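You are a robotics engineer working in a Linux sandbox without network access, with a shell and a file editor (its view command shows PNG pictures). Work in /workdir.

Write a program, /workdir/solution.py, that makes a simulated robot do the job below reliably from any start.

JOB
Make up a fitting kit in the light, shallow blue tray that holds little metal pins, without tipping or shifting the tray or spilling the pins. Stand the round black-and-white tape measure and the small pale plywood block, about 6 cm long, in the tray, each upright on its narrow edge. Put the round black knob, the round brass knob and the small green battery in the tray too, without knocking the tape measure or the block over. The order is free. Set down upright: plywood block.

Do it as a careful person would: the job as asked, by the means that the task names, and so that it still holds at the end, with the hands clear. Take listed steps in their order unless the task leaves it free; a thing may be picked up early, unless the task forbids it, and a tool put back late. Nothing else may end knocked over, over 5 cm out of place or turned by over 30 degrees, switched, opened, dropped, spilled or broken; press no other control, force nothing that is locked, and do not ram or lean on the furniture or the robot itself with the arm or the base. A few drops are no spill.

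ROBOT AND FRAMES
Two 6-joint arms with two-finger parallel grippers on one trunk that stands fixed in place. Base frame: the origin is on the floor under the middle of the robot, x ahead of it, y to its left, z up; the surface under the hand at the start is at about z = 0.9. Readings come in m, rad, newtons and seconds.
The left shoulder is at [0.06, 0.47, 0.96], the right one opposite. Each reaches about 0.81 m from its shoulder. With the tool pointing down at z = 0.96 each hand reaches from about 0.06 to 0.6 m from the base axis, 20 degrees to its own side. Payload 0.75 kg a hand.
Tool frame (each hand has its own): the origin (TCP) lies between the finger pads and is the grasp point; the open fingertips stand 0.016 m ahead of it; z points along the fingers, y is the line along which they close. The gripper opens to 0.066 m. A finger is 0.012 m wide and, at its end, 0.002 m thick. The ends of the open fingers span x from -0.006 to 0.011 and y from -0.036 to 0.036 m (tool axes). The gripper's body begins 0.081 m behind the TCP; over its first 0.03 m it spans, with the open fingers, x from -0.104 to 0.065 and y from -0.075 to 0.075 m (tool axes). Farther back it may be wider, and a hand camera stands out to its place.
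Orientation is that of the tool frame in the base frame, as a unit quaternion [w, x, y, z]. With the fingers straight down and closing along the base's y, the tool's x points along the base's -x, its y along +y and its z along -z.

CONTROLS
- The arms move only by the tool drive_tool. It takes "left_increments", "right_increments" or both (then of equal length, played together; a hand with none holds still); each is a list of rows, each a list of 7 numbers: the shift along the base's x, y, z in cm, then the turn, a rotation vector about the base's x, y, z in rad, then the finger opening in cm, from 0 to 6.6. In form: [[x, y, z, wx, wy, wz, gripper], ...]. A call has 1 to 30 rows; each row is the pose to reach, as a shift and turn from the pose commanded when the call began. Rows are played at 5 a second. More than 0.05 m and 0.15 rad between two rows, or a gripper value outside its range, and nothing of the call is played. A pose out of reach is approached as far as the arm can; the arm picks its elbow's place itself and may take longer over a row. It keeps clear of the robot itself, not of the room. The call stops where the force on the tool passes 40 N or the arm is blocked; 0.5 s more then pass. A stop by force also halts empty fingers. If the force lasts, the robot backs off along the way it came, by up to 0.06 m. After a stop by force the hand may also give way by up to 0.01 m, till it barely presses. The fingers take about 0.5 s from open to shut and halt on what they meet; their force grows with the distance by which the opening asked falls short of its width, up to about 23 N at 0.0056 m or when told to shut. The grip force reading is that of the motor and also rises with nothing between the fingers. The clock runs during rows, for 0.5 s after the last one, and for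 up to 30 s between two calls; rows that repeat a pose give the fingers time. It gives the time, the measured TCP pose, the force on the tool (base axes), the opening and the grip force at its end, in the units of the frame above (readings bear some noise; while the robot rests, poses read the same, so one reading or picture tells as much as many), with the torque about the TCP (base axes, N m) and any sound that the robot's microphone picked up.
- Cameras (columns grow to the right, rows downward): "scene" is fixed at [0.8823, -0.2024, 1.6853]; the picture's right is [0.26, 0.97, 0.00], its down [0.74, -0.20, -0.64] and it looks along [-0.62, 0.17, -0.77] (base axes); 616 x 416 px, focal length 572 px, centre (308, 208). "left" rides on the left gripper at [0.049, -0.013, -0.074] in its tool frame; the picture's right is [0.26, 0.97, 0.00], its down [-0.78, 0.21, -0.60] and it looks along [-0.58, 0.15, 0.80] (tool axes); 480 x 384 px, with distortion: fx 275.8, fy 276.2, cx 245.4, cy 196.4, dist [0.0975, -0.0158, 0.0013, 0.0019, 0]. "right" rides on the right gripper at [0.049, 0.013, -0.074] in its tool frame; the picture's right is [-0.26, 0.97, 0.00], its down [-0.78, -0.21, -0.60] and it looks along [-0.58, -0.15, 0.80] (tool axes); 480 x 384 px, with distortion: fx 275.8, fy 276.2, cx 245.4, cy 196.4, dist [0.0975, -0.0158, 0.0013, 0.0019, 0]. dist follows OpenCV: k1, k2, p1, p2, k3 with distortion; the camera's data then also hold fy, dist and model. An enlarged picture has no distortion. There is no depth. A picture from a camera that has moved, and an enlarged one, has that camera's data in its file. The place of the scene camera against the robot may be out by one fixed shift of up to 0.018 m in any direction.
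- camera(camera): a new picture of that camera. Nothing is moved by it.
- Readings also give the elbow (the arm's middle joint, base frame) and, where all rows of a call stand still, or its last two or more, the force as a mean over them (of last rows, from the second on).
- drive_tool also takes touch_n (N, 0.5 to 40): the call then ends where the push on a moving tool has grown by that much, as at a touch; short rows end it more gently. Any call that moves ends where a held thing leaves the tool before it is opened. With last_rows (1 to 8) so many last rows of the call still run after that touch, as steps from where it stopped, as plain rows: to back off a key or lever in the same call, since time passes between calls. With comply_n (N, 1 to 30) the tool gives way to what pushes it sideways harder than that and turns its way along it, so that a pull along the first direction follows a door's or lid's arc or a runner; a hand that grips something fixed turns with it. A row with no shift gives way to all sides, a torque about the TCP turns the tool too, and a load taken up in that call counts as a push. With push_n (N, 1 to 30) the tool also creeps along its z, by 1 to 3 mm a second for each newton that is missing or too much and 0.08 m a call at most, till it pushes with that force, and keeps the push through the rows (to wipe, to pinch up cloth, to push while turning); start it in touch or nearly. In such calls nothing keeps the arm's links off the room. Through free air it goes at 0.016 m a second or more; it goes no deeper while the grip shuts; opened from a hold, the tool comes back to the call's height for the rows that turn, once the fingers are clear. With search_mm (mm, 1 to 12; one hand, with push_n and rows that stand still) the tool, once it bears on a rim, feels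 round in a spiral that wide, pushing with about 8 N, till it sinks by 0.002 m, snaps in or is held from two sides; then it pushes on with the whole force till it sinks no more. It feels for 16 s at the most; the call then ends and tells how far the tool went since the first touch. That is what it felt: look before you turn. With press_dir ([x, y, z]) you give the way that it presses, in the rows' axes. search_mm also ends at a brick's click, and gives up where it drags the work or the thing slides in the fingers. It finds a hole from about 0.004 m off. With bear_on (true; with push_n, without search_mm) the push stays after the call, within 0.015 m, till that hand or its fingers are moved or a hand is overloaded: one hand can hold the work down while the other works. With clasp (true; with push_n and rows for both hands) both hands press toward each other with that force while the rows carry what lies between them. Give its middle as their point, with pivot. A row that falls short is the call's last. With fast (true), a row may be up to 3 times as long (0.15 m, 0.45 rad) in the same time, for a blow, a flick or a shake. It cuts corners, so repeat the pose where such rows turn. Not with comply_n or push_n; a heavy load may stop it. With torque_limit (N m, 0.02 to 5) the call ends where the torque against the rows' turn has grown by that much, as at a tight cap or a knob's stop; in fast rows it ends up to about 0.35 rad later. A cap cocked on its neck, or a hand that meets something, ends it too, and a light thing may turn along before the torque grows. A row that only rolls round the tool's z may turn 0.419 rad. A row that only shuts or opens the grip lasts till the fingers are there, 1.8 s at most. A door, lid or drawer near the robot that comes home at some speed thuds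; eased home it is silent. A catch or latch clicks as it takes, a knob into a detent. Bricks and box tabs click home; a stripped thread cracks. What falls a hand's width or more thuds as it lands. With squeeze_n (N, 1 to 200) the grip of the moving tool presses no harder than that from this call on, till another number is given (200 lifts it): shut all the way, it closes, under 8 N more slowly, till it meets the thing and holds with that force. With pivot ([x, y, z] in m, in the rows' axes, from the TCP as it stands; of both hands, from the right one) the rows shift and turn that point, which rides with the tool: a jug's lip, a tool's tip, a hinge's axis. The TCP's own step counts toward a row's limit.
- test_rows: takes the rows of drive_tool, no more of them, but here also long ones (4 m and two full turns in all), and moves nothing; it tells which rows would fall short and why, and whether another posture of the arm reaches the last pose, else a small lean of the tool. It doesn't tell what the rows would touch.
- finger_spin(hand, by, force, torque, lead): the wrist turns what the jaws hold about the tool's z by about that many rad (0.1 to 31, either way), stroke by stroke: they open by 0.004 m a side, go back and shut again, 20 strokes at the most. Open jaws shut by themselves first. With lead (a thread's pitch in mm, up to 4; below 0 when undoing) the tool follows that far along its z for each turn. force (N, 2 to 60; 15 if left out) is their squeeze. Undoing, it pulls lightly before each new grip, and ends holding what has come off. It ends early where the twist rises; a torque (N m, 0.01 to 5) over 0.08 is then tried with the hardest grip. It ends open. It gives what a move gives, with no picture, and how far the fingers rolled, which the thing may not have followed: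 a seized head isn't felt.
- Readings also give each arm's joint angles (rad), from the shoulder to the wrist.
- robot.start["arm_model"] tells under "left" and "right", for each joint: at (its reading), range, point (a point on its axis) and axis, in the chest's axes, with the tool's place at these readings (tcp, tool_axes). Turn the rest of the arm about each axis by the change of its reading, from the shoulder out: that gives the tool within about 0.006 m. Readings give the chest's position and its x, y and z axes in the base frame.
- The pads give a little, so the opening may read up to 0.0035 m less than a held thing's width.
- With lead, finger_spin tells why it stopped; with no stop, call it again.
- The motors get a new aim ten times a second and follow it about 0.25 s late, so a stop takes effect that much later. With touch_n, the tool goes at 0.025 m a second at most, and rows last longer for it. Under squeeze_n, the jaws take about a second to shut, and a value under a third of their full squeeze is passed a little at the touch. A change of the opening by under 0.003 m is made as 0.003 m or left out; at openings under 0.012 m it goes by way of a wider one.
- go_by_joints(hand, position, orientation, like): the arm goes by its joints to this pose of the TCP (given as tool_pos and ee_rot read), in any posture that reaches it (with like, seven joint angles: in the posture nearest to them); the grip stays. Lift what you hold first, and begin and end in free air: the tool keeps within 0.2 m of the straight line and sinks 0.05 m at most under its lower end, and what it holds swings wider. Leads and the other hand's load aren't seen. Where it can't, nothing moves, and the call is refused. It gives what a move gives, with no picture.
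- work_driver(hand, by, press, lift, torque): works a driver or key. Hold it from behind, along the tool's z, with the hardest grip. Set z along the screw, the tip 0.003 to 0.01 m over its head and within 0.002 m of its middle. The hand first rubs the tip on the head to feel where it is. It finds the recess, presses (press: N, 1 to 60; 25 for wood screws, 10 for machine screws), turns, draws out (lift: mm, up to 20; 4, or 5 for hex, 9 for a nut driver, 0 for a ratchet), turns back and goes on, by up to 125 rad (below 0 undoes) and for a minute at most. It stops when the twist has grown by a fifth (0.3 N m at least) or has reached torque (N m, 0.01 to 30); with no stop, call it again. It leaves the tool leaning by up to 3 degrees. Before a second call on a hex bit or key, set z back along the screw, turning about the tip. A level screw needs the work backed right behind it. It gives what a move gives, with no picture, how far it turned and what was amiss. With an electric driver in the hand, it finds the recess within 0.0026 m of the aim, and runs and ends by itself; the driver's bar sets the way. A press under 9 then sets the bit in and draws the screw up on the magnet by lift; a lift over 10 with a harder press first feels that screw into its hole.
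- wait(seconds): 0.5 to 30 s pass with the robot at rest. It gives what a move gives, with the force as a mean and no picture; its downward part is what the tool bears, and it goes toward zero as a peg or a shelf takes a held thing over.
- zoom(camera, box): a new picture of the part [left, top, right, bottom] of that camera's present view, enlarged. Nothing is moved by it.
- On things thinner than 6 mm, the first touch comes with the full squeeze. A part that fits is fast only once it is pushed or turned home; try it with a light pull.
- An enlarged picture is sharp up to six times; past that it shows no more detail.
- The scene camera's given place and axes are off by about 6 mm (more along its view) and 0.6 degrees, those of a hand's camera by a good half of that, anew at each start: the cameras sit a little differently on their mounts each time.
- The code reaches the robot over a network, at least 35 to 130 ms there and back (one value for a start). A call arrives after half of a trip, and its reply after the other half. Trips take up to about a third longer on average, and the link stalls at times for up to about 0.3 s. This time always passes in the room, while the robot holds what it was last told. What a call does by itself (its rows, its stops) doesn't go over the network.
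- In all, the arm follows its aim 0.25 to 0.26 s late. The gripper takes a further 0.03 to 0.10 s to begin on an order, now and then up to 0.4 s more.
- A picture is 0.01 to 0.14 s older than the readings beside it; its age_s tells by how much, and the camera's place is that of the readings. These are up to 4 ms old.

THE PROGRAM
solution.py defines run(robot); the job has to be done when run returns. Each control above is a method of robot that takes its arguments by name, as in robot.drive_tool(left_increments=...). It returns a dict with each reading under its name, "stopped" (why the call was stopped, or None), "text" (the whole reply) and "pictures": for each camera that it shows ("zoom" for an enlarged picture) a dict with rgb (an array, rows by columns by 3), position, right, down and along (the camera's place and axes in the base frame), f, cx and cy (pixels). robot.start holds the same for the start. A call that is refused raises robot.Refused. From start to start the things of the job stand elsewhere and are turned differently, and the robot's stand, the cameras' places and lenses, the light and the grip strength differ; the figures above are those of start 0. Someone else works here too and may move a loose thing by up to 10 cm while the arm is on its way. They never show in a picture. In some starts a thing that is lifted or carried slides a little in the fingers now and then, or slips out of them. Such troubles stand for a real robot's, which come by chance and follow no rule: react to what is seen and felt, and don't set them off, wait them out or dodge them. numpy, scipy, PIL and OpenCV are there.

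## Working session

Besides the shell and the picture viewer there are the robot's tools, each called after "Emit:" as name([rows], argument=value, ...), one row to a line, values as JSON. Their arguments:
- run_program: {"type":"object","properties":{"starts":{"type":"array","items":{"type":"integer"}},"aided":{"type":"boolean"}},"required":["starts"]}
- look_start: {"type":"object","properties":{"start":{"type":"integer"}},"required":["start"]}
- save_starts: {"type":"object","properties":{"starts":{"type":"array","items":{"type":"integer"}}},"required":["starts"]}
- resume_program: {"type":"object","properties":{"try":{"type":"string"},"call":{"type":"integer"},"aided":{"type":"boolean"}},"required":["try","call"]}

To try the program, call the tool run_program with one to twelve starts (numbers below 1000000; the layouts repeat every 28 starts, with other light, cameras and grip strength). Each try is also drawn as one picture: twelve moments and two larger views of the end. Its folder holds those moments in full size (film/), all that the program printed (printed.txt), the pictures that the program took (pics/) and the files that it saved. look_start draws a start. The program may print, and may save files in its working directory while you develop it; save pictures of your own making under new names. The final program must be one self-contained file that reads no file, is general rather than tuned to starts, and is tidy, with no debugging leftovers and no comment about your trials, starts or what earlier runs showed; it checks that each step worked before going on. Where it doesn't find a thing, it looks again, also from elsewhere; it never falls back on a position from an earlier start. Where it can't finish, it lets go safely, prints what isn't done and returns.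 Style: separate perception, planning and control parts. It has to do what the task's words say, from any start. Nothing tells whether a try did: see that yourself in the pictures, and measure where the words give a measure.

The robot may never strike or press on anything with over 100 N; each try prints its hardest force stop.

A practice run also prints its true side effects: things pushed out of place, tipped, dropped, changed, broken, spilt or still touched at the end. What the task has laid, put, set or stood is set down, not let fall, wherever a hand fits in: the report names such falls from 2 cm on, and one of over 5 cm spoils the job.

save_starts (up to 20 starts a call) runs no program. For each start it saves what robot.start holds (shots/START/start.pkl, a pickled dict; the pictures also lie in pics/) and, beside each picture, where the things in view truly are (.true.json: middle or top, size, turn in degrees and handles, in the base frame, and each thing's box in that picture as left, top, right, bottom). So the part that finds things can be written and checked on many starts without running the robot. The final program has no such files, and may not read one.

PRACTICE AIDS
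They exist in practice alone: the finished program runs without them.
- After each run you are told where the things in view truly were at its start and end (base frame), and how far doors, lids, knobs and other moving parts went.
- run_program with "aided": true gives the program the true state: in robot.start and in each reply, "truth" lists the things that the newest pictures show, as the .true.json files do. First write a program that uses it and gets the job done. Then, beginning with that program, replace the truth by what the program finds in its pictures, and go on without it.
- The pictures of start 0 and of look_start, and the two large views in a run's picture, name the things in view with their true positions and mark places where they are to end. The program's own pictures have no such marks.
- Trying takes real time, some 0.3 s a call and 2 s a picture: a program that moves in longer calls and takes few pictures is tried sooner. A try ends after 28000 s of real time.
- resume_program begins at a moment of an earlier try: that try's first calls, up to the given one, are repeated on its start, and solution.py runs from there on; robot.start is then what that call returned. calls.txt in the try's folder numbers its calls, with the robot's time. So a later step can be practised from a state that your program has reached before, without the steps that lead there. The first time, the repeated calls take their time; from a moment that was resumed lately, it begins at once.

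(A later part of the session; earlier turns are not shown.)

```bash
cd /workdir && cat src/00_head.py src/10_shapes.py
```

```text
"""Make up a fitting kit: five small things go into the blue pin tray.

Perception  fits the known outlines of the tray and of the things to the pictures, and solves for
            their places together with the errors of the cameras and of the arms' readings.
Planning    shares out the bare part of the tray's floor, and looks for grasps and paths that are
            within reach and clear of everything else.
Control     drives the soft joints through their friction, picks, carries and sets down, and
            checks every step.
"""
from contextlib import contextmanager
from dataclasses import dataclass, replace
from functools import cache

import cv2
import numpy as np
from scipy import ndimage
from scipy.linalg import block_diag
from scipy.spatial import ConvexHull
from scipy.spatial.transform import Rotation

MM = 1e-3
DEG = np.pi / 180
UP = np.array([0.0, 0.0, 1.0])
HANDS = ("left", "right")
BENCH_Z = 0.9
FULL_OPENING = 66 * MM


# ======================================================================================
# Geometry. A pose is a 4 x 4 matrix; a twist is a shift followed by a rotation vector.
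# ======================================================================================

def rotation(vector):
    return cv2.Rodrigues(np.asarray(vector, float))[0]


def rotation_vector(matrix):
    skew = 0.5 * np.array([matrix[2, 1] - matrix[1, 2], matrix[0, 2] - matrix[2, 0], matrix[1, 0] - matrix[0, 1]])
    sine, cosine = np.sqrt(skew @ skew), 0.5 * (np.trace(matrix) - 1)
    if cosine < -0.9:
        return Rotation.from_matrix(matrix).as_rotvec()
    return skew * (np.arctan2(sine, cosine) / sine if sine > 1e-9 else 1.0)


def turn_about(axis, angle):
    """Rotation matrices about coordinate axis 0, 1 or 2, for one angle or an array of them."""
    angle = np.asarray(angle, float)
    first, second = (axis + 1) % 3, (axis + 2) % 3
    matrix = np.zeros(angle.shape + (3, 3))
    matrix[..., axis, axis] = 1
    matrix[..., first, first] = matrix[..., second, second] = np.cos(angle)
    matrix[..., second, first] = np.sin(angle)
    matrix[..., first, second] = -np.sin(angle)
    return matrix


def make_pose(position=(0, 0, 0), axes=np.eye(3)):
    position, axes = np.asarray(position, float), np.asarray(axes, float)
    pose = np.zeros(np.broadcast_shapes(position.shape[:-1], axes.shape[:-2]) + (4, 4))
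    pose[..., :3, :3], pose[..., :3, 3], pose[..., 3, 3] = axes, position, 1
    return pose


def inverse(pose):
    axes = np.swapaxes(pose[..., :3, :3], -1, -2)
    return make_pose(-(axes @ pose[..., :3, 3:])[..., 0], axes)


def transform(pose, points):
    return points @ np.swapaxes(pose[..., :3, :3], -1, -2) + pose[..., None, :3, 3]


def shifted(pose, shift):
    return make_pose(pose[..., :3, 3] + shift, pose[..., :3, :3])


def twisted(pose, twist):
    """The pose shifted, and turned about its own origin, along the axes of its parent frame."""
    return make_pose(pose[:3, 3] + twist[:3], rotation(twist[3:6]) @ pose[:3, :3])


def twist_between(start, end):
    return np.concatenate([end[:3, 3] - start[:3, 3], rotation_vector(end[:3, :3] @ start[:3, :3].T)])


def lever(arm):
    """The matrix that carries a twist over to a point at the end of this lever arm."""
    matrix = np.eye(6)
    matrix[:3, 3:] = [[0, arm[2], -arm[1]], [-arm[2], 0, arm[0]], [arm[1], -arm[0], 0]]
    return matrix


def level_pose(position, yaw):
    return make_pose(position, turn_about(2, yaw))


def yaw_of(pose):
    """The turn about the vertical, read from the y axis, which stays level when a tool leans."""
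    return np.arctan2(-pose[..., 0, 1], pose[..., 1, 1])


def tilt_of(pose):
    return np.arccos(np.clip(pose[2, 2], -1, 1))


def bearing(vectors):
    return np.arctan2(vectors[..., 1], vectors[..., 0])


def length(vectors):
    return np.linalg.norm(vectors, axis=-1)


def wrapped(angle, period=2 * np.pi):
    return (angle + period / 2) % period - period / 2


def grid(*ranges):
    """All combinations of the given values, one to a row."""
    return np.stack(np.meshgrid(*ranges, indexing="ij"), -1).reshape(-1, len(ranges))


def depth_within(outline, points):
    """How far the points lie within the convex hull of the outline, seen from above; outside it is negative."""
    sides = ConvexHull(outline[:, :2]).equations
    return -(points[..., :2] @ sides[:, :2].T + sides[:, 2]).max(-1)


class Kinematics:
    """Closed-form kinematics of one arm: waist, shoulder, elbow and a spherical wrist."""

    MOVING = [0, 1, 3, 4, 5, 6]
    AXES = [2, 1, 1, 2, 1, 2]

    def __init__(self, start, hand):
        model = start["arm_model"][hand]
        at, points, axes, limits = (np.array(model[key])[self.MOVING] for key in ("at", "point", "axis", "range"))
        points = np.vstack([points, model["tcp"]]) + start["chest position"]
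        for joint in range(6):
            back = rotation(-at[joint] * axes[joint] / length(axes[joint]))
            points[joint + 1:] = (points[joint + 1:] - points[joint]) @ back.T + points[joint]
            axes[joint + 1:] = axes[joint + 1:] @ back.T
        self.signs = np.sign(axes[np.arange(6), self.AXES])
        self.limits = np.sort(limits * self.signs[:, None], axis=1)
        self.shoulder = points[1]
        self.upper_arm = (points[2] - points[1]) * [1, 0, 1]
        self.forearm = length(points[4] - points[2])
        self.hand = length(points[6] - points[4])
        self.straight = np.arctan2(self.upper_arm[0], self.upper_arm[2])

    def from_reading(self, angles):
        return np.array(angles)[self.MOVING] * self.signs

    def chain(self, joints):
        """The tool's pose, and a point on the axis and the axis of each joint."""
        frames = [np.eye(3)]
        for axis, angle in zip(self.AXES, joints):
            frames.append(frames[-1] @ turn_about(axis, angle))
        elbow = self.shoulder + frames[2] @ self.upper_arm
        wrist = elbow + frames[3][:, 2] * self.forearm
        points = np.array([self.shoulder, self.shoulder, elbow, wrist, wrist, wrist])
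        axes = np.array([frame[:, axis] for frame, axis in zip(frames[1:], self.AXES)])
        return make_pose(wrist + frames[6][:, 2] * self.hand, frames[6]), points, axes

    def forward(self, joints):
        return self.chain(joints)[0]

    def solve(self, poses):
        """Elbow-up joint angles for one or many tool poses; out of reach, the elbow comes out straight."""
        wrist = poses[..., :3, 3] - poses[..., :3, 2] * self.hand - self.shoulder
        upper = length(self.upper_arm)
        cosine = (length(wrist) ** 2 - upper ** 2 - self.forearm ** 2) / (2 * upper * self.forearm)
        bend = np.arccos(np.clip(cosine, -1, 1))
        waist = bearing(wrist)
        shoulder = (np.arctan2(length(wrist[..., :2]), wrist[..., 2]) - self.straight
                    - np.arctan2(self.forearm * np.sin(bend), upper + self.forearm * np.cos(bend)))
        elbow = bend + self.straight
        rest = turn_about(1, -shoulder - elbow) @ turn_about(2, -waist) @ poses[..., :3, :3]
        return np.stack([waist, shoulder, elbow, np.arctan2(rest[..., 1, 2], rest[..., 0, 2]),
                         np.arccos(np.clip(rest[..., 2, 2], -1, 1)), np.arctan2(rest[..., 2, 1], -rest[..., 2, 0])], -1)

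    def bend(self, joints):
        return joints[..., 2] - self.straight

    def slack(self, joints):
        """How far (rad) the joints are from their limits and from singular postures; below 0 they won't do."""
        low = np.maximum(self.limits[:, 0] + 0.08, [-1.6, -1.2, self.straight + 0.2, -1.7, 0.3, -np.pi])
        high = np.minimum(self.limits[:, 1] - 0.08, [1.6, 1.2, 2.7, 1.7, np.pi, np.pi])
        return np.minimum(joints - low, high - joints).min(-1)


def tool_axes(heading, lean):
    """Tool axes with the fingers down, leaning by `lean` toward `heading`; the camera looks that way."""
    return turn_about(2, heading) @ turn_about(1, np.pi - np.asarray(lean))


# ======================================================================================
# Shapes. Each has its origin in the middle of its foot and its longest side along x.
# ======================================================================================

ROUND = 24
WALL = 3.5 * MM
RIM_HEIGHT = 35 * MM
FLOOR_HEIGHT = 3.2 * MM
PIN_HEIGHT = 5 * MM
TRAY_HALF = np.array([100, 65]) * MM


class Part:
    """A convex piece of a shape, of one colour."""

    def __init__(self, corners_mm, colour, creases_mm=None):
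        self.corners = np.asarray(corners_mm, float) * MM
        self.planes = np.unique(ConvexHull(self.corners).equations.round(6), axis=0)
        self.colour = colour
        self.creases = None if creases_mm is None else np.asarray(creases_mm, float) * MM

    def moved(self, pose):
        creases = None if self.creases is None else transform(pose, self.creases) / MM
        return Part(transform(pose, self.corners) / MM, self.colour, creases)

    def entry(self, eye, points, grow=0.0):
        """Where the rays from the eye enter the part: 1 is at their points, infinity a miss."""
        height = self.planes[:, :3] @ eye + self.planes[:, 3] - grow
        slope = (points - eye) @ self.planes[:, :3].T
        crossing = -height / np.where(np.abs(slope) < 1e-12, 1e-12, slope)
        enter = np.where(slope <= -1e-12, crossing, 0).max(1)
        leave = np.where(slope > -1e-12, crossing, np.inf).min(1)
        return np.where(enter < leave, enter, np.inf)

    def edges(self, eye):
        """Start and end of the edges to look for: the creases, or else the silhouette, clockwise."""
        if self.creases is not None:
            return self.creases[:, 0], self.creases[:, 1]
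        ahead = -self.planes[np.argmax(self.planes[:, :3] @ eye + self.planes[:, 3]), :3]
        right = np.cross(ahead, np.eye(3)[np.argmin(np.abs(ahead))])
        seen = (self.corners - eye) @ np.array([right, np.cross(ahead, right), ahead]).T
        flat = (seen[:, :2] / np.maximum(seen[:, 2:], 1e-4)).astype(np.float32)
        ring = self.corners[cv2.convexHull(flat, returnPoints=False)[:, 0]]
        return ring, np.roll(ring, -1, axis=0)


class Shape:
    """A rigid thing made of convex parts, in one of the stances in which it can rest."""

    def __init__(self, parts, hold_mm=(0, 0, 0), symmetry=2, upright=np.eye(4)):
        self.parts = parts
        self.colour = parts[0].colour
        self.hold = np.array(hold_mm) * MM  # where the pads belong
        self.symmetry = symmetry  # at how many turns about the vertical it looks the same
        self.like_turns = level_pose((0, 0, 0), np.arange(symmetry) * 2 * np.pi / symmetry)
        self.upright = upright  # the frame of its upright stance within this one
        self.corners = np.vstack([part.corners for part in parts])
        self.low, self.high = self.corners.min(0), self.corners.max(0)
        self.middle = (self.low + self.high) / 2
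        self.radius = length(self.corners - self.middle).max()

    def tipped(self, axis, degrees, symmetry):
        axes = turn_about(axis, degrees * DEG)
        corners = self.corners @ axes.T
        pose = make_pose(-corners.min(0) - np.ptp(corners, axis=0) * [0.5, 0.5, 0], axes)
        return Shape([part.moved(pose) for part in self.parts], transform(pose, self.hold[None])[0] / MM, symmetry, pose)

    def flat_distance(self, points):
        """How far points (in its frame) are outside the shape as seen from above; inside it is negative."""
        rounding = self.high[0] if self.symmetry == ROUND else 1 * MM
        x, y = (np.abs(points[..., axis]) - (self.high[axis] - rounding) for axis in (0, 1))
        return np.hypot(np.maximum(x, 0), np.maximum(y, 0)) + np.minimum(np.maximum(x, y), 0) - rounding

    def ground_plan(self, below=np.inf):
        """Points on the ground that cover what there is of the shape under the given height."""
        corners = self.corners[self.corners[:, 2] < below]
        low, high = corners.min(0), corners.max(0)
        points = grid(*(np.linspace(low[axis], high[axis], 2 + int((high - low)[axis] / (9 * MM))) for axis in (0, 1)), [0.0])
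        if self.symmetry == ROUND:
            points *= np.abs(points).max(1, keepdims=True) / np.maximum(length(points)[:, None], 1e-9)
        return points

    def entry(self, eye, points, grow=0.0):
        result = np.full(len(points), np.inf)
        rays = (points - eye) / length(points - eye)[:, None]
        near = length(np.cross(rays, self.middle - eye)) < self.radius + 2 * abs(grow)
        if near.any():
            result[near] = np.min([part.entry(eye, points[near], grow) for part in self.parts], axis=0)
        return result

    def outline(self, eye, spacing):
        """Points, tangents and colours along the edges that show from the eye (in the shape's frame)."""
        pieces = []
        for part in self.parts:
            if part.colour is None:
                continue
            starts, ends = part.edges(eye)
            lengths = length(ends - starts)
            marks = np.concatenate([[0], np.cumsum(lengths)])
            along = np.arange(spacing / 2, marks[-1], spacing)
            edge = np.searchsorted(marks, along) - 1
            tangents = (ends - starts)[edge] / lengths[edge, None]
            points = starts[edge] + tangents * (along - marks[edge])[:, None]
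            shows = part.entry(eye, points, -0.05 * MM) > 0.999
            for other in self.parts:
                if other is not part:
                    entry = other.entry(eye, points, -0.2 * MM)
                    shows &= np.isinf(entry) if other.colour in (part.colour, None) else entry > 1
                    if part.colour == "white" and other.colour == "black":
                        shows &= np.isfinite(entry)
            pieces.append((points[shows], tangents[shows], np.full(shows.sum(), part.colour)))
        return [np.concatenate(column) for column in zip(*pieces)]


def rounded_rectangle(half_x, half_y, radius, z, steps=4):
    angles = (np.arange(4)[:, None] + np.linspace(0, 1, steps)).ravel() * np.pi / 2
    quadrants = np.repeat([[1, 1], [-1, 1], [-1, -1], [1, -1]], steps, axis=0)
    flat = quadrants * [half_x - radius, half_y - radius] + radius * np.c_[np.cos(angles), np.sin(angles)]
    return np.c_[flat, np.full(len(flat), z)]


def lathed(profile, steps=24):
    angles = np.arange(steps) * 2 * np.pi / steps
    return np.vstack([np.c_[r * np.cos(angles), r * np.sin(angles), np.full(steps, z)] for r, z in profile])


def bevelled_box(half_x, half_y, radius, profile):
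    return np.vstack([rounded_rectangle(half_x - inset, half_y - inset, radius - inset / 2, z) for inset, z in profile])


def tray_shape():
    return Shape([Part(bevelled_box(100.2, 65.2, 11.3, [(1.7, 0.1), (0.1, 3.1), (0, 33.1), (1.4, 34.2)]), "blue")])


def tray_walls():
    x, y = TRAY_HALF / MM
    return Shape([Part(grid(xs, ys, [0, RIM_HEIGHT / MM]), "blue") for side in (-1, 1)
                  for xs, ys in (([-x, x], side * np.array([y - 3, y])), (side * np.array([x - 3, x]), [-y, y]))])


def block_shape():
    corners = grid([-30, 30], [-9, 9], [0, 50])
    creases = [(a, b) for a in corners for b in corners if (a != b).sum() == 1 and (a <= b).all()]
    return Shape([Part(corners, "wood", creases)], (0, 0, 36))


def battery_shape():
    return Shape([Part(bevelled_box(24, 13, 2.8, [(1.4, 0.2), (0, 1.9), (0, 14.9), (1.4, 16.6)]), "green")], (0, 0, 8.4))


def knob_shape(colour):
    return Shape([Part(lathed([(6, 16), (15.9, 22.3), (16, 28.8), (10, 31), (2, 32)]), colour),
                  Part(lathed([(8, 0), (8, 0.6), (5.5, 7)], 12), colour),
                  Part(lathed([(5.5, 6.5), (5.8, 17)], 12), colour)], (0, 0, 25.5), ROUND)


def tape_shape():
    arc = np.linspace(0, 180, 15) * DEG
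    case = [[x, side * y, z] for inset, y in ((0, 13.2), (1.4, 15.4)) for side in (-1, 1)
            for x, z in [*zip((35.3 - inset) * np.cos(arc) - 0.6, 32.9 + (35.3 - inset) * np.sin(arc)),
                         (36.5 - inset, 2 + inset), (34.5 - inset, inset), (inset - 35.3, 2 + inset), (inset - 33.3, inset)]]
    discs = [lathed([(26.8, side * 12), (26.8, side * 18), (26, side * 18.7)])[:, [0, 2, 1]] + [-2, 0, 35] for side in (-1, 1)]
    button = lathed([(9.5, -3), (9, 2.5), (5, 5)], 10) @ turn_about(1, 36 * DEG).T + [20.5, 0, 61.5]
    return Shape([Part(case, "black"), *(Part(disc, "white") for disc in discs), Part(button, None)], (-1, 0, 44), 1)


def finger_pair(opening):
    """Both fingers, in the tool's frame."""
    blade = np.array([[x, y, 16.25] for x in (-1.5, 8.4) for y in (0, 1.8)] + [[x, y, -45] for x in (-23.1, 20.85) for y in (6, 28.3)])
    knuckle = np.array([[x, y, z] for y in (-3, 24) for x, z in ((17, -21), (28, -30), (32, -45), (30, -80), (-17, -80), (-13, -45))])
    return Shape([Part((corners + [0, opening / 2 / MM, 0]) * [1, side, 1], colour)
                  for side in (-1, 1) for corners, colour in ((blade, "black"), (knuckle, None))])


def hand_body(hand):
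    """The finger rail, the wrist, the hand camera and the housing opposite it, in the tool's frame."""
    camera_y = -14 if hand == "left" else 14
    boxes = [([-35, 35], [-75, 75], [-111, -81]), ([-35, 35], [-35, 35], [-230, -81]),
             ([36, 67], [camera_y - 16, camera_y + 16], [-111, -70]), ([-104, -35], [-25, 25], [-135, -86])]
    return Shape([Part(grid(*box), "black") for box in boxes])


def arm_links(shoulder, elbow, wrist):
    """A generous hull of the upper arm and of the forearm, in the base frame."""
    cube = grid(*[[-32, 32]] * 3)
    return Shape([Part(np.vstack([start / MM + cube, end / MM + cube]), "black") for start, end in ((shoulder, elbow), (elbow, wrist))])


@dataclass(eq=False)
class Thing:
    """Something to be found: its stances, the upright one first, and in which of them it stays where."""
    name: str
    stances: list
    mass: float = 0.0
    must_stand: bool = False
    shape: Shape = None
    stay: "Stay" = None

    @property
    def pose(self):
        return self.stay.pose

    @property
    def middle(self):
        return transform(self.pose, self.shape.middle[None])[0]

    @property
    def stands(self):
        """Whether it is upright, and rests neither on a pin at one side nor on another thing."""
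        return self.shape is self.stances[0] and abs(self.pose[2, 1]) < np.sin(7 * DEG) and tilt_of(self.pose) < 15 * DEG


def kit_things():
    tape, block, battery = tape_shape(), block_shape(), battery_shape()
    knobs = [(colour, knob_shape(colour), mass) for colour, mass in (("brass", 0.06), ("black", 0.03))]
    return [Thing("tape measure", [tape, tape.tipped(0, 90, 1), tape.tipped(0, -90, 1), tape.tipped(1, -90, 1)], 0.18, must_stand=True),
            Thing("plywood block", [block, block.tipped(0, 90, 2), block.tipped(1, 90, 2)], 0.03, must_stand=True),
            Thing("battery", [battery, battery.tipped(0, 90, 2), battery.tipped(1, 90, 2)], 0.045),
            *(Thing(f"{colour} knob", [knob, knob.tipped(1, 70.5, 1), knob.tipped(1, 180, ROUND)], mass) for colour, knob, mass in knobs)]
```

```bash
cd /workdir && cat src/40_lookout.py src/60_arm.py
```

```text
# ======================================================================================
# Perception, part 3: taking pictures and keeping track of the tray, its pins and the things.
# ======================================================================================

WORK_AREA = grid([0.34, 0.6], [0.0, 0.26, -0.26, 0.52, -0.52], [BENCH_Z])  # centres of squares that cover the arms' reach
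WORK_SPAN = 0.13
GOOD_MATCH, FAIR_MATCH = 0.72, 0.45
LEVEL_SPREAD = [0.05, 0.05, 0.3 * MM, 0.2 * DEG, 0.2 * DEG, 0.5]
LOOSE_SPREAD = [0.05, 0.05, 4 * MM, 6 * DEG, 6 * DEG, 0.5]
NUDGE_SPREAD = [1.5 * MM, 1.5 * MM, 0.3 * MM, 0.2 * DEG, 0.2 * DEG, 0.8 * DEG]
SET_DOWN_SPREAD = [3 * MM, 3 * MM, 1.5 * MM, 4 * DEG, 4 * DEG, 4 * DEG]
SLID_SPREAD = [3.5 * MM, 0.5 * MM, 4.5 * MM, 0.7 * DEG, 0.4 * DEG, 1 * DEG]  # this and the next in the tool's axes
SWUNG_SPREAD = [4 * MM, 0.5 * MM, 4 * MM, 1 * DEG, 8 * DEG, 1.5 * DEG]
LEAST_DOUBT = np.diag(np.square([0.7 * MM] * 3 + [0.7 * DEG] * 3))
PAD = np.array([2.5, 0, 6]) * MM  # the middle of the finger pads in the tool's frame
TRAY_WALLS = tray_walls()
HAND_BODIES = {hand: hand_body(hand) for hand in HANDS}


def bench_colour_of(picture):
    pixels = picture["rgb"][::2, ::2].reshape(-1, 3).astype(float)
    warm = pixels[(pixels[:, 0] > pixels[:, 2]) & (pixels[:, 2] > 0.65 * pixels[:, 0])]
    pixels = warm if len(warm) > 1000 else pixels
    ranked = pixels[np.argsort(pixels.sum(1))]
    return np.median(ranked[int(0.6 * len(ranked)):int(0.9 * len(ranked))], axis=0)


def best_fit(view, shape, guess, doubt, others):
    """Fit from the guess and, unless that is plainly right, also from either side of it."""
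    units = np.repeat([1, shape.radius], 3)
    variances, directions = np.linalg.eigh(doubt * np.outer(units, units))
    spreads = np.sqrt(np.maximum(variances, 0))
    starts = [np.zeros(6)] + [side * spreads[k] * directions[:, k] / units
                              for k in (5, 4, 3) for side in (1.3, -1.3) if spreads[k] > 2.5 * MM]
    best = None
    for twist in starts:
        match = fit_shape(view, shape, twisted(guess, twist), doubt, others, np.clip(2 * spreads[-1], 3 * MM, 0.3 * shape.radius))
        if spreads[-1] > 2.5 * MM:
            match = fit_shape(view, shape, match.pose, doubt, others, 0.07 * shape.radius)
        if best is None or match.quality > best.quality + 0.01:
            best = match
        if best.support > 0.96:
            break
    return best


def tray_margin(tray_pose, points):
    """How far the points are inside the tray's walls, seen from above."""
    local = (points - tray_pose[:3, 3]) @ tray_pose[:3, :2]
    return np.minimum(TRAY_HALF[0] - np.abs(local[..., 0]), TRAY_HALF[1] - np.abs(local[..., 1])) - WALL


class FloorMap:
    """What lies on a level patch of ground, cell by cell, as far as pictures have shown it."""

    def __init__(self, half_size, height, step):
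        self.step, self.half_size = step, np.array(half_size)
        ranges = [np.arange(-half, half + step / 2, step) for half in half_size]
        self.cells = grid(*ranges, [height]).reshape(len(ranges[0]), -1, 3)
        self.seen, self.marked = np.zeros((2,) + self.cells.shape[:2])
        self.distances = np.zeros(self.cells.shape[:2])

    def update(self, view, pose, others, find_marks):
        """Add a picture. The newer and the sharper it is, the more it counts."""
        points = transform(pose, self.cells)
        shows = view.shows(points.reshape(-1, 3), others).reshape(self.seen.shape)
        shows = ndimage.binary_erosion(shows, iterations=2, border_value=1)
        marks = find_marks(view.sample(view.project(points)), shows)
        rays = points[shows] - view.eye
        weights = np.minimum(view.focal[0] * self.step * rays[:, 2] ** 2 / length(rays) ** 3, 1) ** 2
        self.seen[shows] = 0.8 * self.seen[shows] + weights
        self.marked[shows] = 0.8 * self.marked[shows] + weights * marks[shows]
        doubtful = ndimage.binary_opening(self.marked > 0.35 * self.seen) | ndimage.binary_erosion(self.seen == 0, iterations=8)
        self.distances = ndimage.distance_transform_edt(np.pad(~doubtful, 1, constant_values=doubtful.any()))[1:-1, 1:-1] * self.step

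    def room(self, pose, points):
        """How far the points are from anything that lies there, or might lie there unseen."""
        local = (points - pose[:3, 3]) @ pose[:3, :2]
        cells = np.clip(np.round((local + self.half_size) / self.step), 0, np.array(self.seen.shape) - 1).astype(int)
        return self.distances[cells[..., 0], cells[..., 1]]


def find_pins(colours, shows):
    """Pins are sharp-edged specks, paler or greyer than the smooth blue floor, and wider than the glints along its walls."""
    red = colours[..., 0][tuple(ndimage.distance_transform_edt(~shows, return_distances=False, return_indices=True))]
    floor = ndimage.grey_opening(ndimage.grey_closing(red, 3), 17)
    edges = ndimage.gaussian_gradient_magnitude(np.log(red + 0.08), 0.8) > 0.09
    specks = (red > 1.5 * floor + 0.1) | (ndimage.binary_closing(edges, iterations=3) & (red > floor))
    return ndimage.binary_dilation(np.pad(specks[9:-9, 9:-9], 9), iterations=9, mask=specks)


def find_clutter(colours, shows):
    """Anything that is not the bench's colour, and the edges of boards that are. Thin stains don't count."""
    grey = ndimage.grey_closing(colours.mean(-1), 4)
    edges = ndimage.gaussian_gradient_magnitude(np.log(grey + 0.05), 0.8) > 0.05
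    return ndimage.binary_dilation(edges & shows) | ~has_colour(colours, "wood") | (grey < 0.6)


class Lookout:
    def __init__(self, robot, survey, arms):
        self.robot, self.survey, self.arms = robot, survey, arms
        self.tray, self.things = Thing("tray", [tray_shape()]), kit_things()
        self.pins = FloorMap(TRAY_HALF - 5 * MM, FLOOR_HEIGHT + 3 * MM, 1 * MM)
        self.bench = None
        self.bench_colours = {camera: bench_colour_of(robot.start["pictures"][camera]) for camera in ("scene", *HANDS)}
        self.finger_support = dict.fromkeys(HANDS, 0.5)
        self.overview = View(robot.start["pictures"]["scene"], self.bench_colours["scene"], survey.scene_pose)

    def resting(self, apart_from=None):
        return [thing for thing in self.things if thing.stay and thing is not apart_from]

    def in_tray(self, thing):
        return bool(thing.stay and tray_margin(self.tray.pose, thing.middle) > 4 * MM
                    and tray_margin(self.tray.pose, transform(thing.pose, thing.shape.corners)).min() > -WALL)

    def occluders(self, thing):
        walls = [(TRAY_WALLS, self.tray.pose)] if self.tray.stay and thing is not self.tray else []
        loads = [(arm.load.shape, arm.pose @ arm.load_pose) for arm in self.arms.values() if arm.load not in (None, thing)]
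        return walls + loads + [(other.shape, other.pose) for other in self.resting(thing)]

    def view_of(self, picture, camera):
        source = (camera, self.arms[camera].joints if camera in HANDS else None)
        fixtures = [(finger_pair(arm.width), arm.pose) for arm in self.arms.values()]
        for hand, arm in self.arms.items():
            if hand != camera:
                fixtures += [(HAND_BODIES[hand], arm.pose), (arm_links(*arm.kinematics.chain(arm.joints)[1][1:4]), np.eye(4))]
        return View(picture, self.bench_colours[camera], self.survey.camera_pose(source), source, fixtures)

    def hand_view(self, hand):
        """A new picture from the hand. Where the open fingers show well, they tell how the camera is mounted."""
        picture = self.robot.camera(camera=hand)["pictures"][hand]
        if self.arms[hand].width > FULL_OPENING - 2 * MM:
            view = View(picture, self.bench_colours[hand], self.survey.mounts[hand])
            doubt = np.diag(np.square([3 * MM] * 3 + [0.15 * DEG] * 3))
            match = best_fit(view, finger_pair(self.arms[hand].width), np.eye(4), doubt, ())
            if match.support > self.finger_support[hand] + 0.02:
                self.finger_support[hand], self.survey.mounts[hand] = match.support, inverse(match.pose) @ view.pose
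        return self.view_of(picture, hand)

    def scene_view(self, centre, span):
        """An enlarged scene picture of what is within `span` of the centre; None if that is out of its sight."""
        self.overview.pose = self.survey.camera_pose(("scene", None))
        pixels, size = self.overview.project(centre + grid([-span, span], [-span, span], [-0.01, 0.06])), self.overview.size
        low, high = np.maximum(pixels.min(0), 0), np.minimum(pixels.max(0), size)
        if (high - low < 10).any():
            return None
        extent = np.round(size * max(((high - low) / size).max(), 1 / 5.5))
        corner = np.clip(np.round((low + high - extent) / 2), 0, size - extent)
        reply = self.robot.zoom(camera="scene", box=[int(edge) for edge in (*corner, *(corner + extent))])
        return self.view_of(reply["pictures"]["zoom"], "scene")

    def close_up(self, shape, pose):
        return self.scene_view(pose[:3, 3], shape.radius + 0.01)

    def settle_on(self, thing, view, match, level):
        """Begin a new stay of the thing where the match has it."""
        inside = thing is not self.tray and self.tray.stay and tray_margin(self.tray.pose, match.pose[:3, 3]) > 0
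        if thing is self.tray and thing.stay and match.pose[:3, 0] @ thing.pose[:3, 0] < 0:
            match.pose = match.pose @ level_pose((0, 0, 0), np.pi)
        expected = level_pose([*match.pose[:2, 3], BENCH_Z + (FLOOR_HEIGHT if inside else 0)], yaw_of(match.pose))
        thing.shape = match.shape
        thing.stay = self.survey.begin_stay(expected, LEVEL_SPREAD if level or thing is self.tray else LOOSE_SPREAD)
        self.survey.add(view, thing.stay, match)

    def confirm(self, thing, view, may_have_moved=True):
        """Whether the thing shows about where it should be; None if the picture can't tell."""
        others = self.occluders(thing)
        if view is None or view.pixels_per_metre(thing.middle) * thing.shape.radius < 20:
            return None
        view.pose = self.survey.camera_pose(view.source)
        if view.outline(thing.shape, thing.pose, others).share_in_view < 0.4:
            return None
        doubt = self.survey.doubt(view.source, thing.stay) + LEAST_DOUBT
        match = best_fit(view, thing.shape, thing.pose, 3 * doubt, others)
        if match.quality < GOOD_MATCH:
            return None if match.quality > FAIR_MATCH and thing is not self.tray and self.in_tray(thing) else False
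        misfit = twist_between(thing.pose, match.pose)
        if misfit @ np.linalg.solve(doubt + match_doubt(view, match), misfit) < 30:
            self.survey.add(view, thing.stay, match)
        elif may_have_moved:
            self.settle_on(thing, view, match, level=False)
        return True

    def search(self, thing, places, span, level=False):
        """Look for the thing around the centre of each (view, centre); with `level`, only upright on the bench."""
        others, stances = self.occluders(thing), thing.stances[:1] if level else thing.stances
        finds = [(match, view) for view, centre in places if view for match in search_for_shape(view, stances, centre, span, others)]
        checked = []
        for match, view in sorted(finds, key=lambda find: -find[0].quality)[:4]:
            if match.quality < 0.4 or (checked and checked[0][0].quality > max(0.9, match.quality)):
                break
            if view.source[0] == "scene":
                view = self.close_up(match.shape, match.pose) or view
            checked.append((best_fit(view, match.shape, match.pose, FOUND_DOUBT if level else TUMBLED_DOUBT, others), view))
        match, view = max(checked, key=lambda find: find[0].quality, default=(None, None))
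        if match is None or match.quality < GOOD_MATCH or match.share_in_view < 0.45:
            return False
        self.settle_on(thing, view, match, level)
        return True

    def search_bench(self, things, level=False):
        """Look for these things all over the work area with the scene camera."""
        places = [(self.scene_view(centre, WORK_SPAN + 0.05), centre) for centre in WORK_AREA] if things else []
        return [thing for thing in things if not self.search(thing, places, WORK_SPAN, level)]

    def track(self, thing, hand_view=None):
        """Bring a thing's pose up to date; gives whether it is still where it was, as far as can be told.
        With a hand in the way, a small thing is not searched for, and is reported missing from a place only once."""
        shape, stay = thing.shape, thing.stay
        scene_view = self.close_up(shape, stay.pose)
        verdicts = [self.confirm(thing, scene_view)]
        verdicts.append(self.confirm(thing, hand_view, may_have_moved=not verdicts[0]))
        if thing is self.tray:
            for view, verdict in zip((scene_view, hand_view), verdicts):
                if verdict:
                    self.pins.update(view, thing.pose, self.occluders(None), find_pins)
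        if False in verdicts and True not in verdicts:
            stay.confirmed, stay.misses = False, stay.misses + 1
            centre = np.append(stay.pose[:2, 3], BENCH_Z)
            if hand_view is None or thing is self.tray:
                self.search(thing, [(self.scene_view(centre, WORK_SPAN + shape.radius), centre), (hand_view, centre)], WORK_SPAN)
            if thing.stay is stay:
                return stay.misses > 1
        change = twist_between(stay.pose, thing.pose) * np.repeat([1, 0 if shape.symmetry == ROUND else shape.radius], 3)
        return thing.shape is shape and length(change) < 5 * MM

    def track_all(self, hand=None):
        """Track the tray and every resting thing; gives those that are no longer where they were."""
        hand_view = self.hand_view(hand) if hand else None
        return [thing for thing in (self.tray, *self.resting()) if not self.track(thing, hand_view)]

    def fit_load(self, arm, views, spread):
        """How well the views bear out that the load has moved in the fingers by about this spread; and its pose if so."""
        shape, pose, supports = arm.load.shape, arm.pose @ arm.load_pose, []
        to_load = lever(pose[:3, 3] - transform(arm.pose, PAD[None])[0]) @ np.kron(np.eye(2), arm.pose[:3, :3])
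        doubt = to_load @ np.diag(np.square(spread)) @ to_load.T
        for view in views:
            match = best_fit(view, shape, pose, doubt + LEAST_DOUBT, self.occluders(arm.load))
            supports.append(match.support if match.share_in_view > 0.2 else 0.0)
            if supports[-1] > GOOD_MATCH:
                gain = doubt @ np.linalg.inv(doubt + match_doubt(view, match) + LEAST_DOUBT * (view.source[0] == "scene"))
                pose, doubt = twisted(pose, gain @ twist_between(pose, match.pose)), doubt - gain @ doubt
        return np.mean(supports), pose

    def track_load(self, arm):
        """See how the thing sits in the fingers now. It may have slid; a swing has to show plainly to be believed."""
        views = [view for view in (self.close_up(arm.load.shape, arm.pose @ arm.load_pose), self.hand_view(arm.hand)) if view]
        (slid_support, slid), (swung_support, swung) = (self.fit_load(arm, views, spread) for spread in (SLID_SPREAD, SWUNG_SPREAD))
        arm.load_pose = inverse(arm.pose) @ (swung if swung_support > slid_support + 0.08 else slid)

    def expect(self, thing, pose):
        """Note that the thing has been let go at this pose, and that the tray may have felt it."""
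        thing.stay = self.survey.begin_stay(pose, SET_DOWN_SPREAD)
        tray_pose = level_pose([*self.tray.pose[:2, 3], BENCH_Z], yaw_of(self.tray.pose))
        self.tray.stay = self.survey.begin_stay(tray_pose, NUDGE_SPREAD)

    def map_bench(self):
        """See anew what lies on the bench."""
        self.bench = FloorMap(np.abs(WORK_AREA[:, :2]).max(0), BENCH_Z, 2.5 * MM)
        for centre in WORK_AREA[:3]:
            view = self.scene_view(centre + [0.05, 0, 0], WORK_SPAN + 0.05)
            if view:
                self.bench.update(view, np.eye(4), self.occluders(None), find_clutter)


# ======================================================================================
# Control, part 1: one arm.
# Each soft joint sags under the arm's weight and trails its command by its friction, so the
# command has to lead it by that much, and to let up once it has arrived.
# ======================================================================================

class Setback(Exception):
    """A step did not work out."""


class Halted(Setback):
    """The robot has cut a move short."""


class Arm:
    GIVE = np.array([5, 7, 4.4, 25, 11, 40]) * 1e-3  # rad per N m
    ROW_TIME = 0.2
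    TURN_RADIUS = 0.22  # a turn takes as long as a shift along an arc of this radius

    def __init__(self, robot, survey, hand):
        self.robot, self.survey, self.hand = robot, survey, hand
        self.kinematics = survey.kinematics[hand]
        self.opening = FULL_OPENING
        self.load, self.load_pose, self.load_width = None, None, 0.0
        self.trim = np.zeros((2, 6))  # learnt extra lead of each joint, going down and going up
        self.aim = self.read(robot.start)

    @property
    def pose(self):
        return self.survey.tool_pose(self.hand, self.joints)

    @property
    def slipped(self):
        return self.load is not None and self.width < self.load_width - 6 * MM

    def read(self, reply):
        """Take in the readings; gives the commanded joint angles that the motors' torques speak of."""
        self.joints = self.kinematics.from_reading(reply[f"{self.hand}_joint angles"])
        self.width = reply[f"{self.hand}_width"]
        _, points, axes = self.kinematics.chain(self.joints)
        force = reply.get(f"{self.hand}_mean force", reply[f"{self.hand}_wrist_force"])
        torques = np.cross(axes, points[4] - points) @ force + axes @ reply[f"{self.hand}_wrist_torque"]
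        return self.joints - self.GIVE * torques - self.sag(self.joints)

    def sag(self, joints, load=None):
        """How far the joints give under the load, and under that part of the arm's mass which the motors don't offset."""
        tool, points, axes = self.kinematics.chain(joints)
        masses = ((0.3, points[2], 2), (0.19, points[4], 3), (0.27, tool[:3] @ [-0.015, 0, -0.11, 1], 6),
                  (load.mass if load else 0.0, tool[:3, 3], 6))
        return self.GIVE * sum((axes * np.cross(place - points, -9.81 * mass * UP)).sum(1) * (np.arange(6) < bearers)
                               for mass, place, bearers in masses)

    def lead(self, joints, directions):
        """How far the command must be from the joints to keep them going in these directions (0 for at rest)."""
        reach = length((self.kinematics.chain(joints)[1][4] - self.kinematics.shoulder)[:2])
        down = self.trim[0] - np.array([1.7, 12 + 28 * reach, 7.5, 2.7, 4, 2]) * 1e-3
        up = self.trim[1] + np.array([1.7, 7 + 15 * reach, 7.5, 2.7, 4, 2]) * 1e-3
        return np.select([directions < 0, directions > 0], [down, up], self.trim.mean(0)) - self.sag(joints, self.load)

    def drive(self, aims):
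        """Play the joint aims as rows, with rows put in wherever a step would be too long."""
        poses, steps = [self.kinematics.forward(self.aim)], [self.aim]
        for aim in aims:
            twist = twist_between(poses[-1], self.kinematics.forward(aim))
            count = 1 + int(max(length(twist[:3]) / 0.045, length(twist[3:]) / 0.135))
            steps += list(np.linspace(steps[-1], aim, count + 1)[1:])
            poses += [self.kinematics.forward(step) for step in steps[-count:]]
        for first in range(0, len(steps) - 1, 30):
            rows = [[*map(float, twist_between(poses[first], pose) * [100, 100, 100, 1, 1, 1]), round(self.opening * 100, 3)]
                    for pose in poses[first + 1:first + 31]]
            try:
                reply = self.robot.drive_tool(**{f"{self.hand}_increments": rows})
            except self.robot.Refused as refusal:
                raise Setback(f"the {self.hand} arm refused a move ({refusal})") from refusal
            felt, sent = self.read(reply), steps[first + len(rows)]
            self.aim = felt if reply["stopped"] else sent + 0.1 * (felt - sent)
            if self.slipped:
                raise Setback(f"the {self.load.name} slipped out of the fingers")
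            if reply["stopped"]:
                raise Halted(f"the {self.hand} arm was stopped ({reply['stopped']})")

    def staggered(self, path):
        """Where the arm is stretched, the friction of shoulder and elbow turning against each other reads as a force
        that would stop it. There the path is changed so that they take turns, first the one that raises the hand."""
        for before, after in zip([self.joints, *path], path):
            step = after - before
            if step[1] * step[2] > 0 or min(map(self.kinematics.bend, (before, after))) > STRETCHED:
                yield after
                continue
            count = 1 + int(abs(step[2]) / 0.07)
            lowering = np.maximum(step, 0) * [0, 1, 1, 0, 0, 0] / count
            lowering[4] = -lowering.sum()
            for joints in np.linspace(before, after, count + 1)[1:]:
                yield from (joints - lowering, joints - lowering, joints, joints)

    def pull_along(self, path):
        """Lead the joints along the path and let up at its end; gives the directions in which they arrived."""
        path, leads, reached, directions = np.array(list(self.staggered(path))), [], self.joints, np.zeros(6)
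        for joints in path:
            moves = np.abs(joints - reached) > 7e-4
            if moves[1:3].any() and self.kinematics.bend(joints) < STRETCHED:
                directions[1:3] = 0
            directions, reached = np.where(moves, np.sign(joints - reached), directions), np.where(moves, joints, reached)
            leads.append(self.lead(joints, directions))
        aims = path + leads
        self.drive([self.joints + leads[0], *aims, aims[-1], aims[-1], path[-1] + self.lead(path[-1], np.zeros(6))])
        return directions

    def follow(self, poses, speed, learn=True):
        """Go through the true tool poses, easing in and out. Without `learn`, the end may be held up by a touch."""
        poses = np.array([self.pose, *poses])
        twists = np.array([twist_between(a, b) for a, b in zip(poses, poses[1:])])
        marks = np.append(0, np.cumsum(np.maximum(length(twists[:, :3]), self.TURN_RADIUS * length(twists[:, 3:])) + 1e-9))
        count = 2 + int(marks[-1] / (speed * self.ROW_TIME))
        paces = np.minimum(np.minimum(np.arange(count) + 0.6, np.arange(count, 0, -1) - 0.4), 2)
        waypoints = np.vstack([self.joints, self.survey.joints_for(self.hand, poses[1:])])
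        path = np.array([np.interp(np.cumsum(paces) / paces.sum() * marks[-1], marks, angles) for angles in waypoints.T]).T
        for tries_left in range(4, -1, -1):
            try:
                directions = self.pull_along(path)
                break
            except Halted:
                if not tries_left or self.kinematics.bend(self.joints) > STRETCHED + 0.15:
                    raise
                path = path[length(path - self.joints).argmin():]
        if learn:
            short = np.clip(path[-1] - self.joints, -0.006, 0.006)
            self.trim = np.clip(self.trim + 0.25 * short * [directions < 0, directions > 0], -0.012, 0.012)

    def go(self, goal, speed, learn=True):
        """Go straight to the goal; gives the shift that is still missing."""
        start = self.pose
        twist = twist_between(start, goal)
        self.follow([twisted(start, twist * share) for share in np.linspace(0, 1, 9)[1:]], speed, learn)
        return (goal - self.pose)[:3, 3]

    def settle(self, goal):
        for _ in range(4):
            if length((goal - self.pose)[:3, 3] * [1, 1, 0.4]) < 1.3 * MM:
                return
            self.go(goal, 0.04)

    def touch_down(self, goal, deepest):
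        """Lower the tool toward the goal and on, step by step, till something holds it up."""
        for depth in np.arange(1.5 * MM, deepest, 3 * MM):
            height = self.pose[2, 3]
            short = -self.go(shifted(goal, -depth * UP), 0.02, learn=False)[2]
            if short > 2 * MM and height - self.pose[2, 3] < 1.2 * MM:
                return

    def set_opening(self, opening):
        self.opening = float(np.clip(opening, 0, FULL_OPENING))
        self.drive([self.aim] * 3)

    def let_go(self, opening):
        """Stop pressing, so that the hand stays where it is, and open the fingers."""
        self.load = None
        self.drive([self.joints + self.lead(self.joints, np.zeros(6))] * 2)
        self.set_opening(opening)
```

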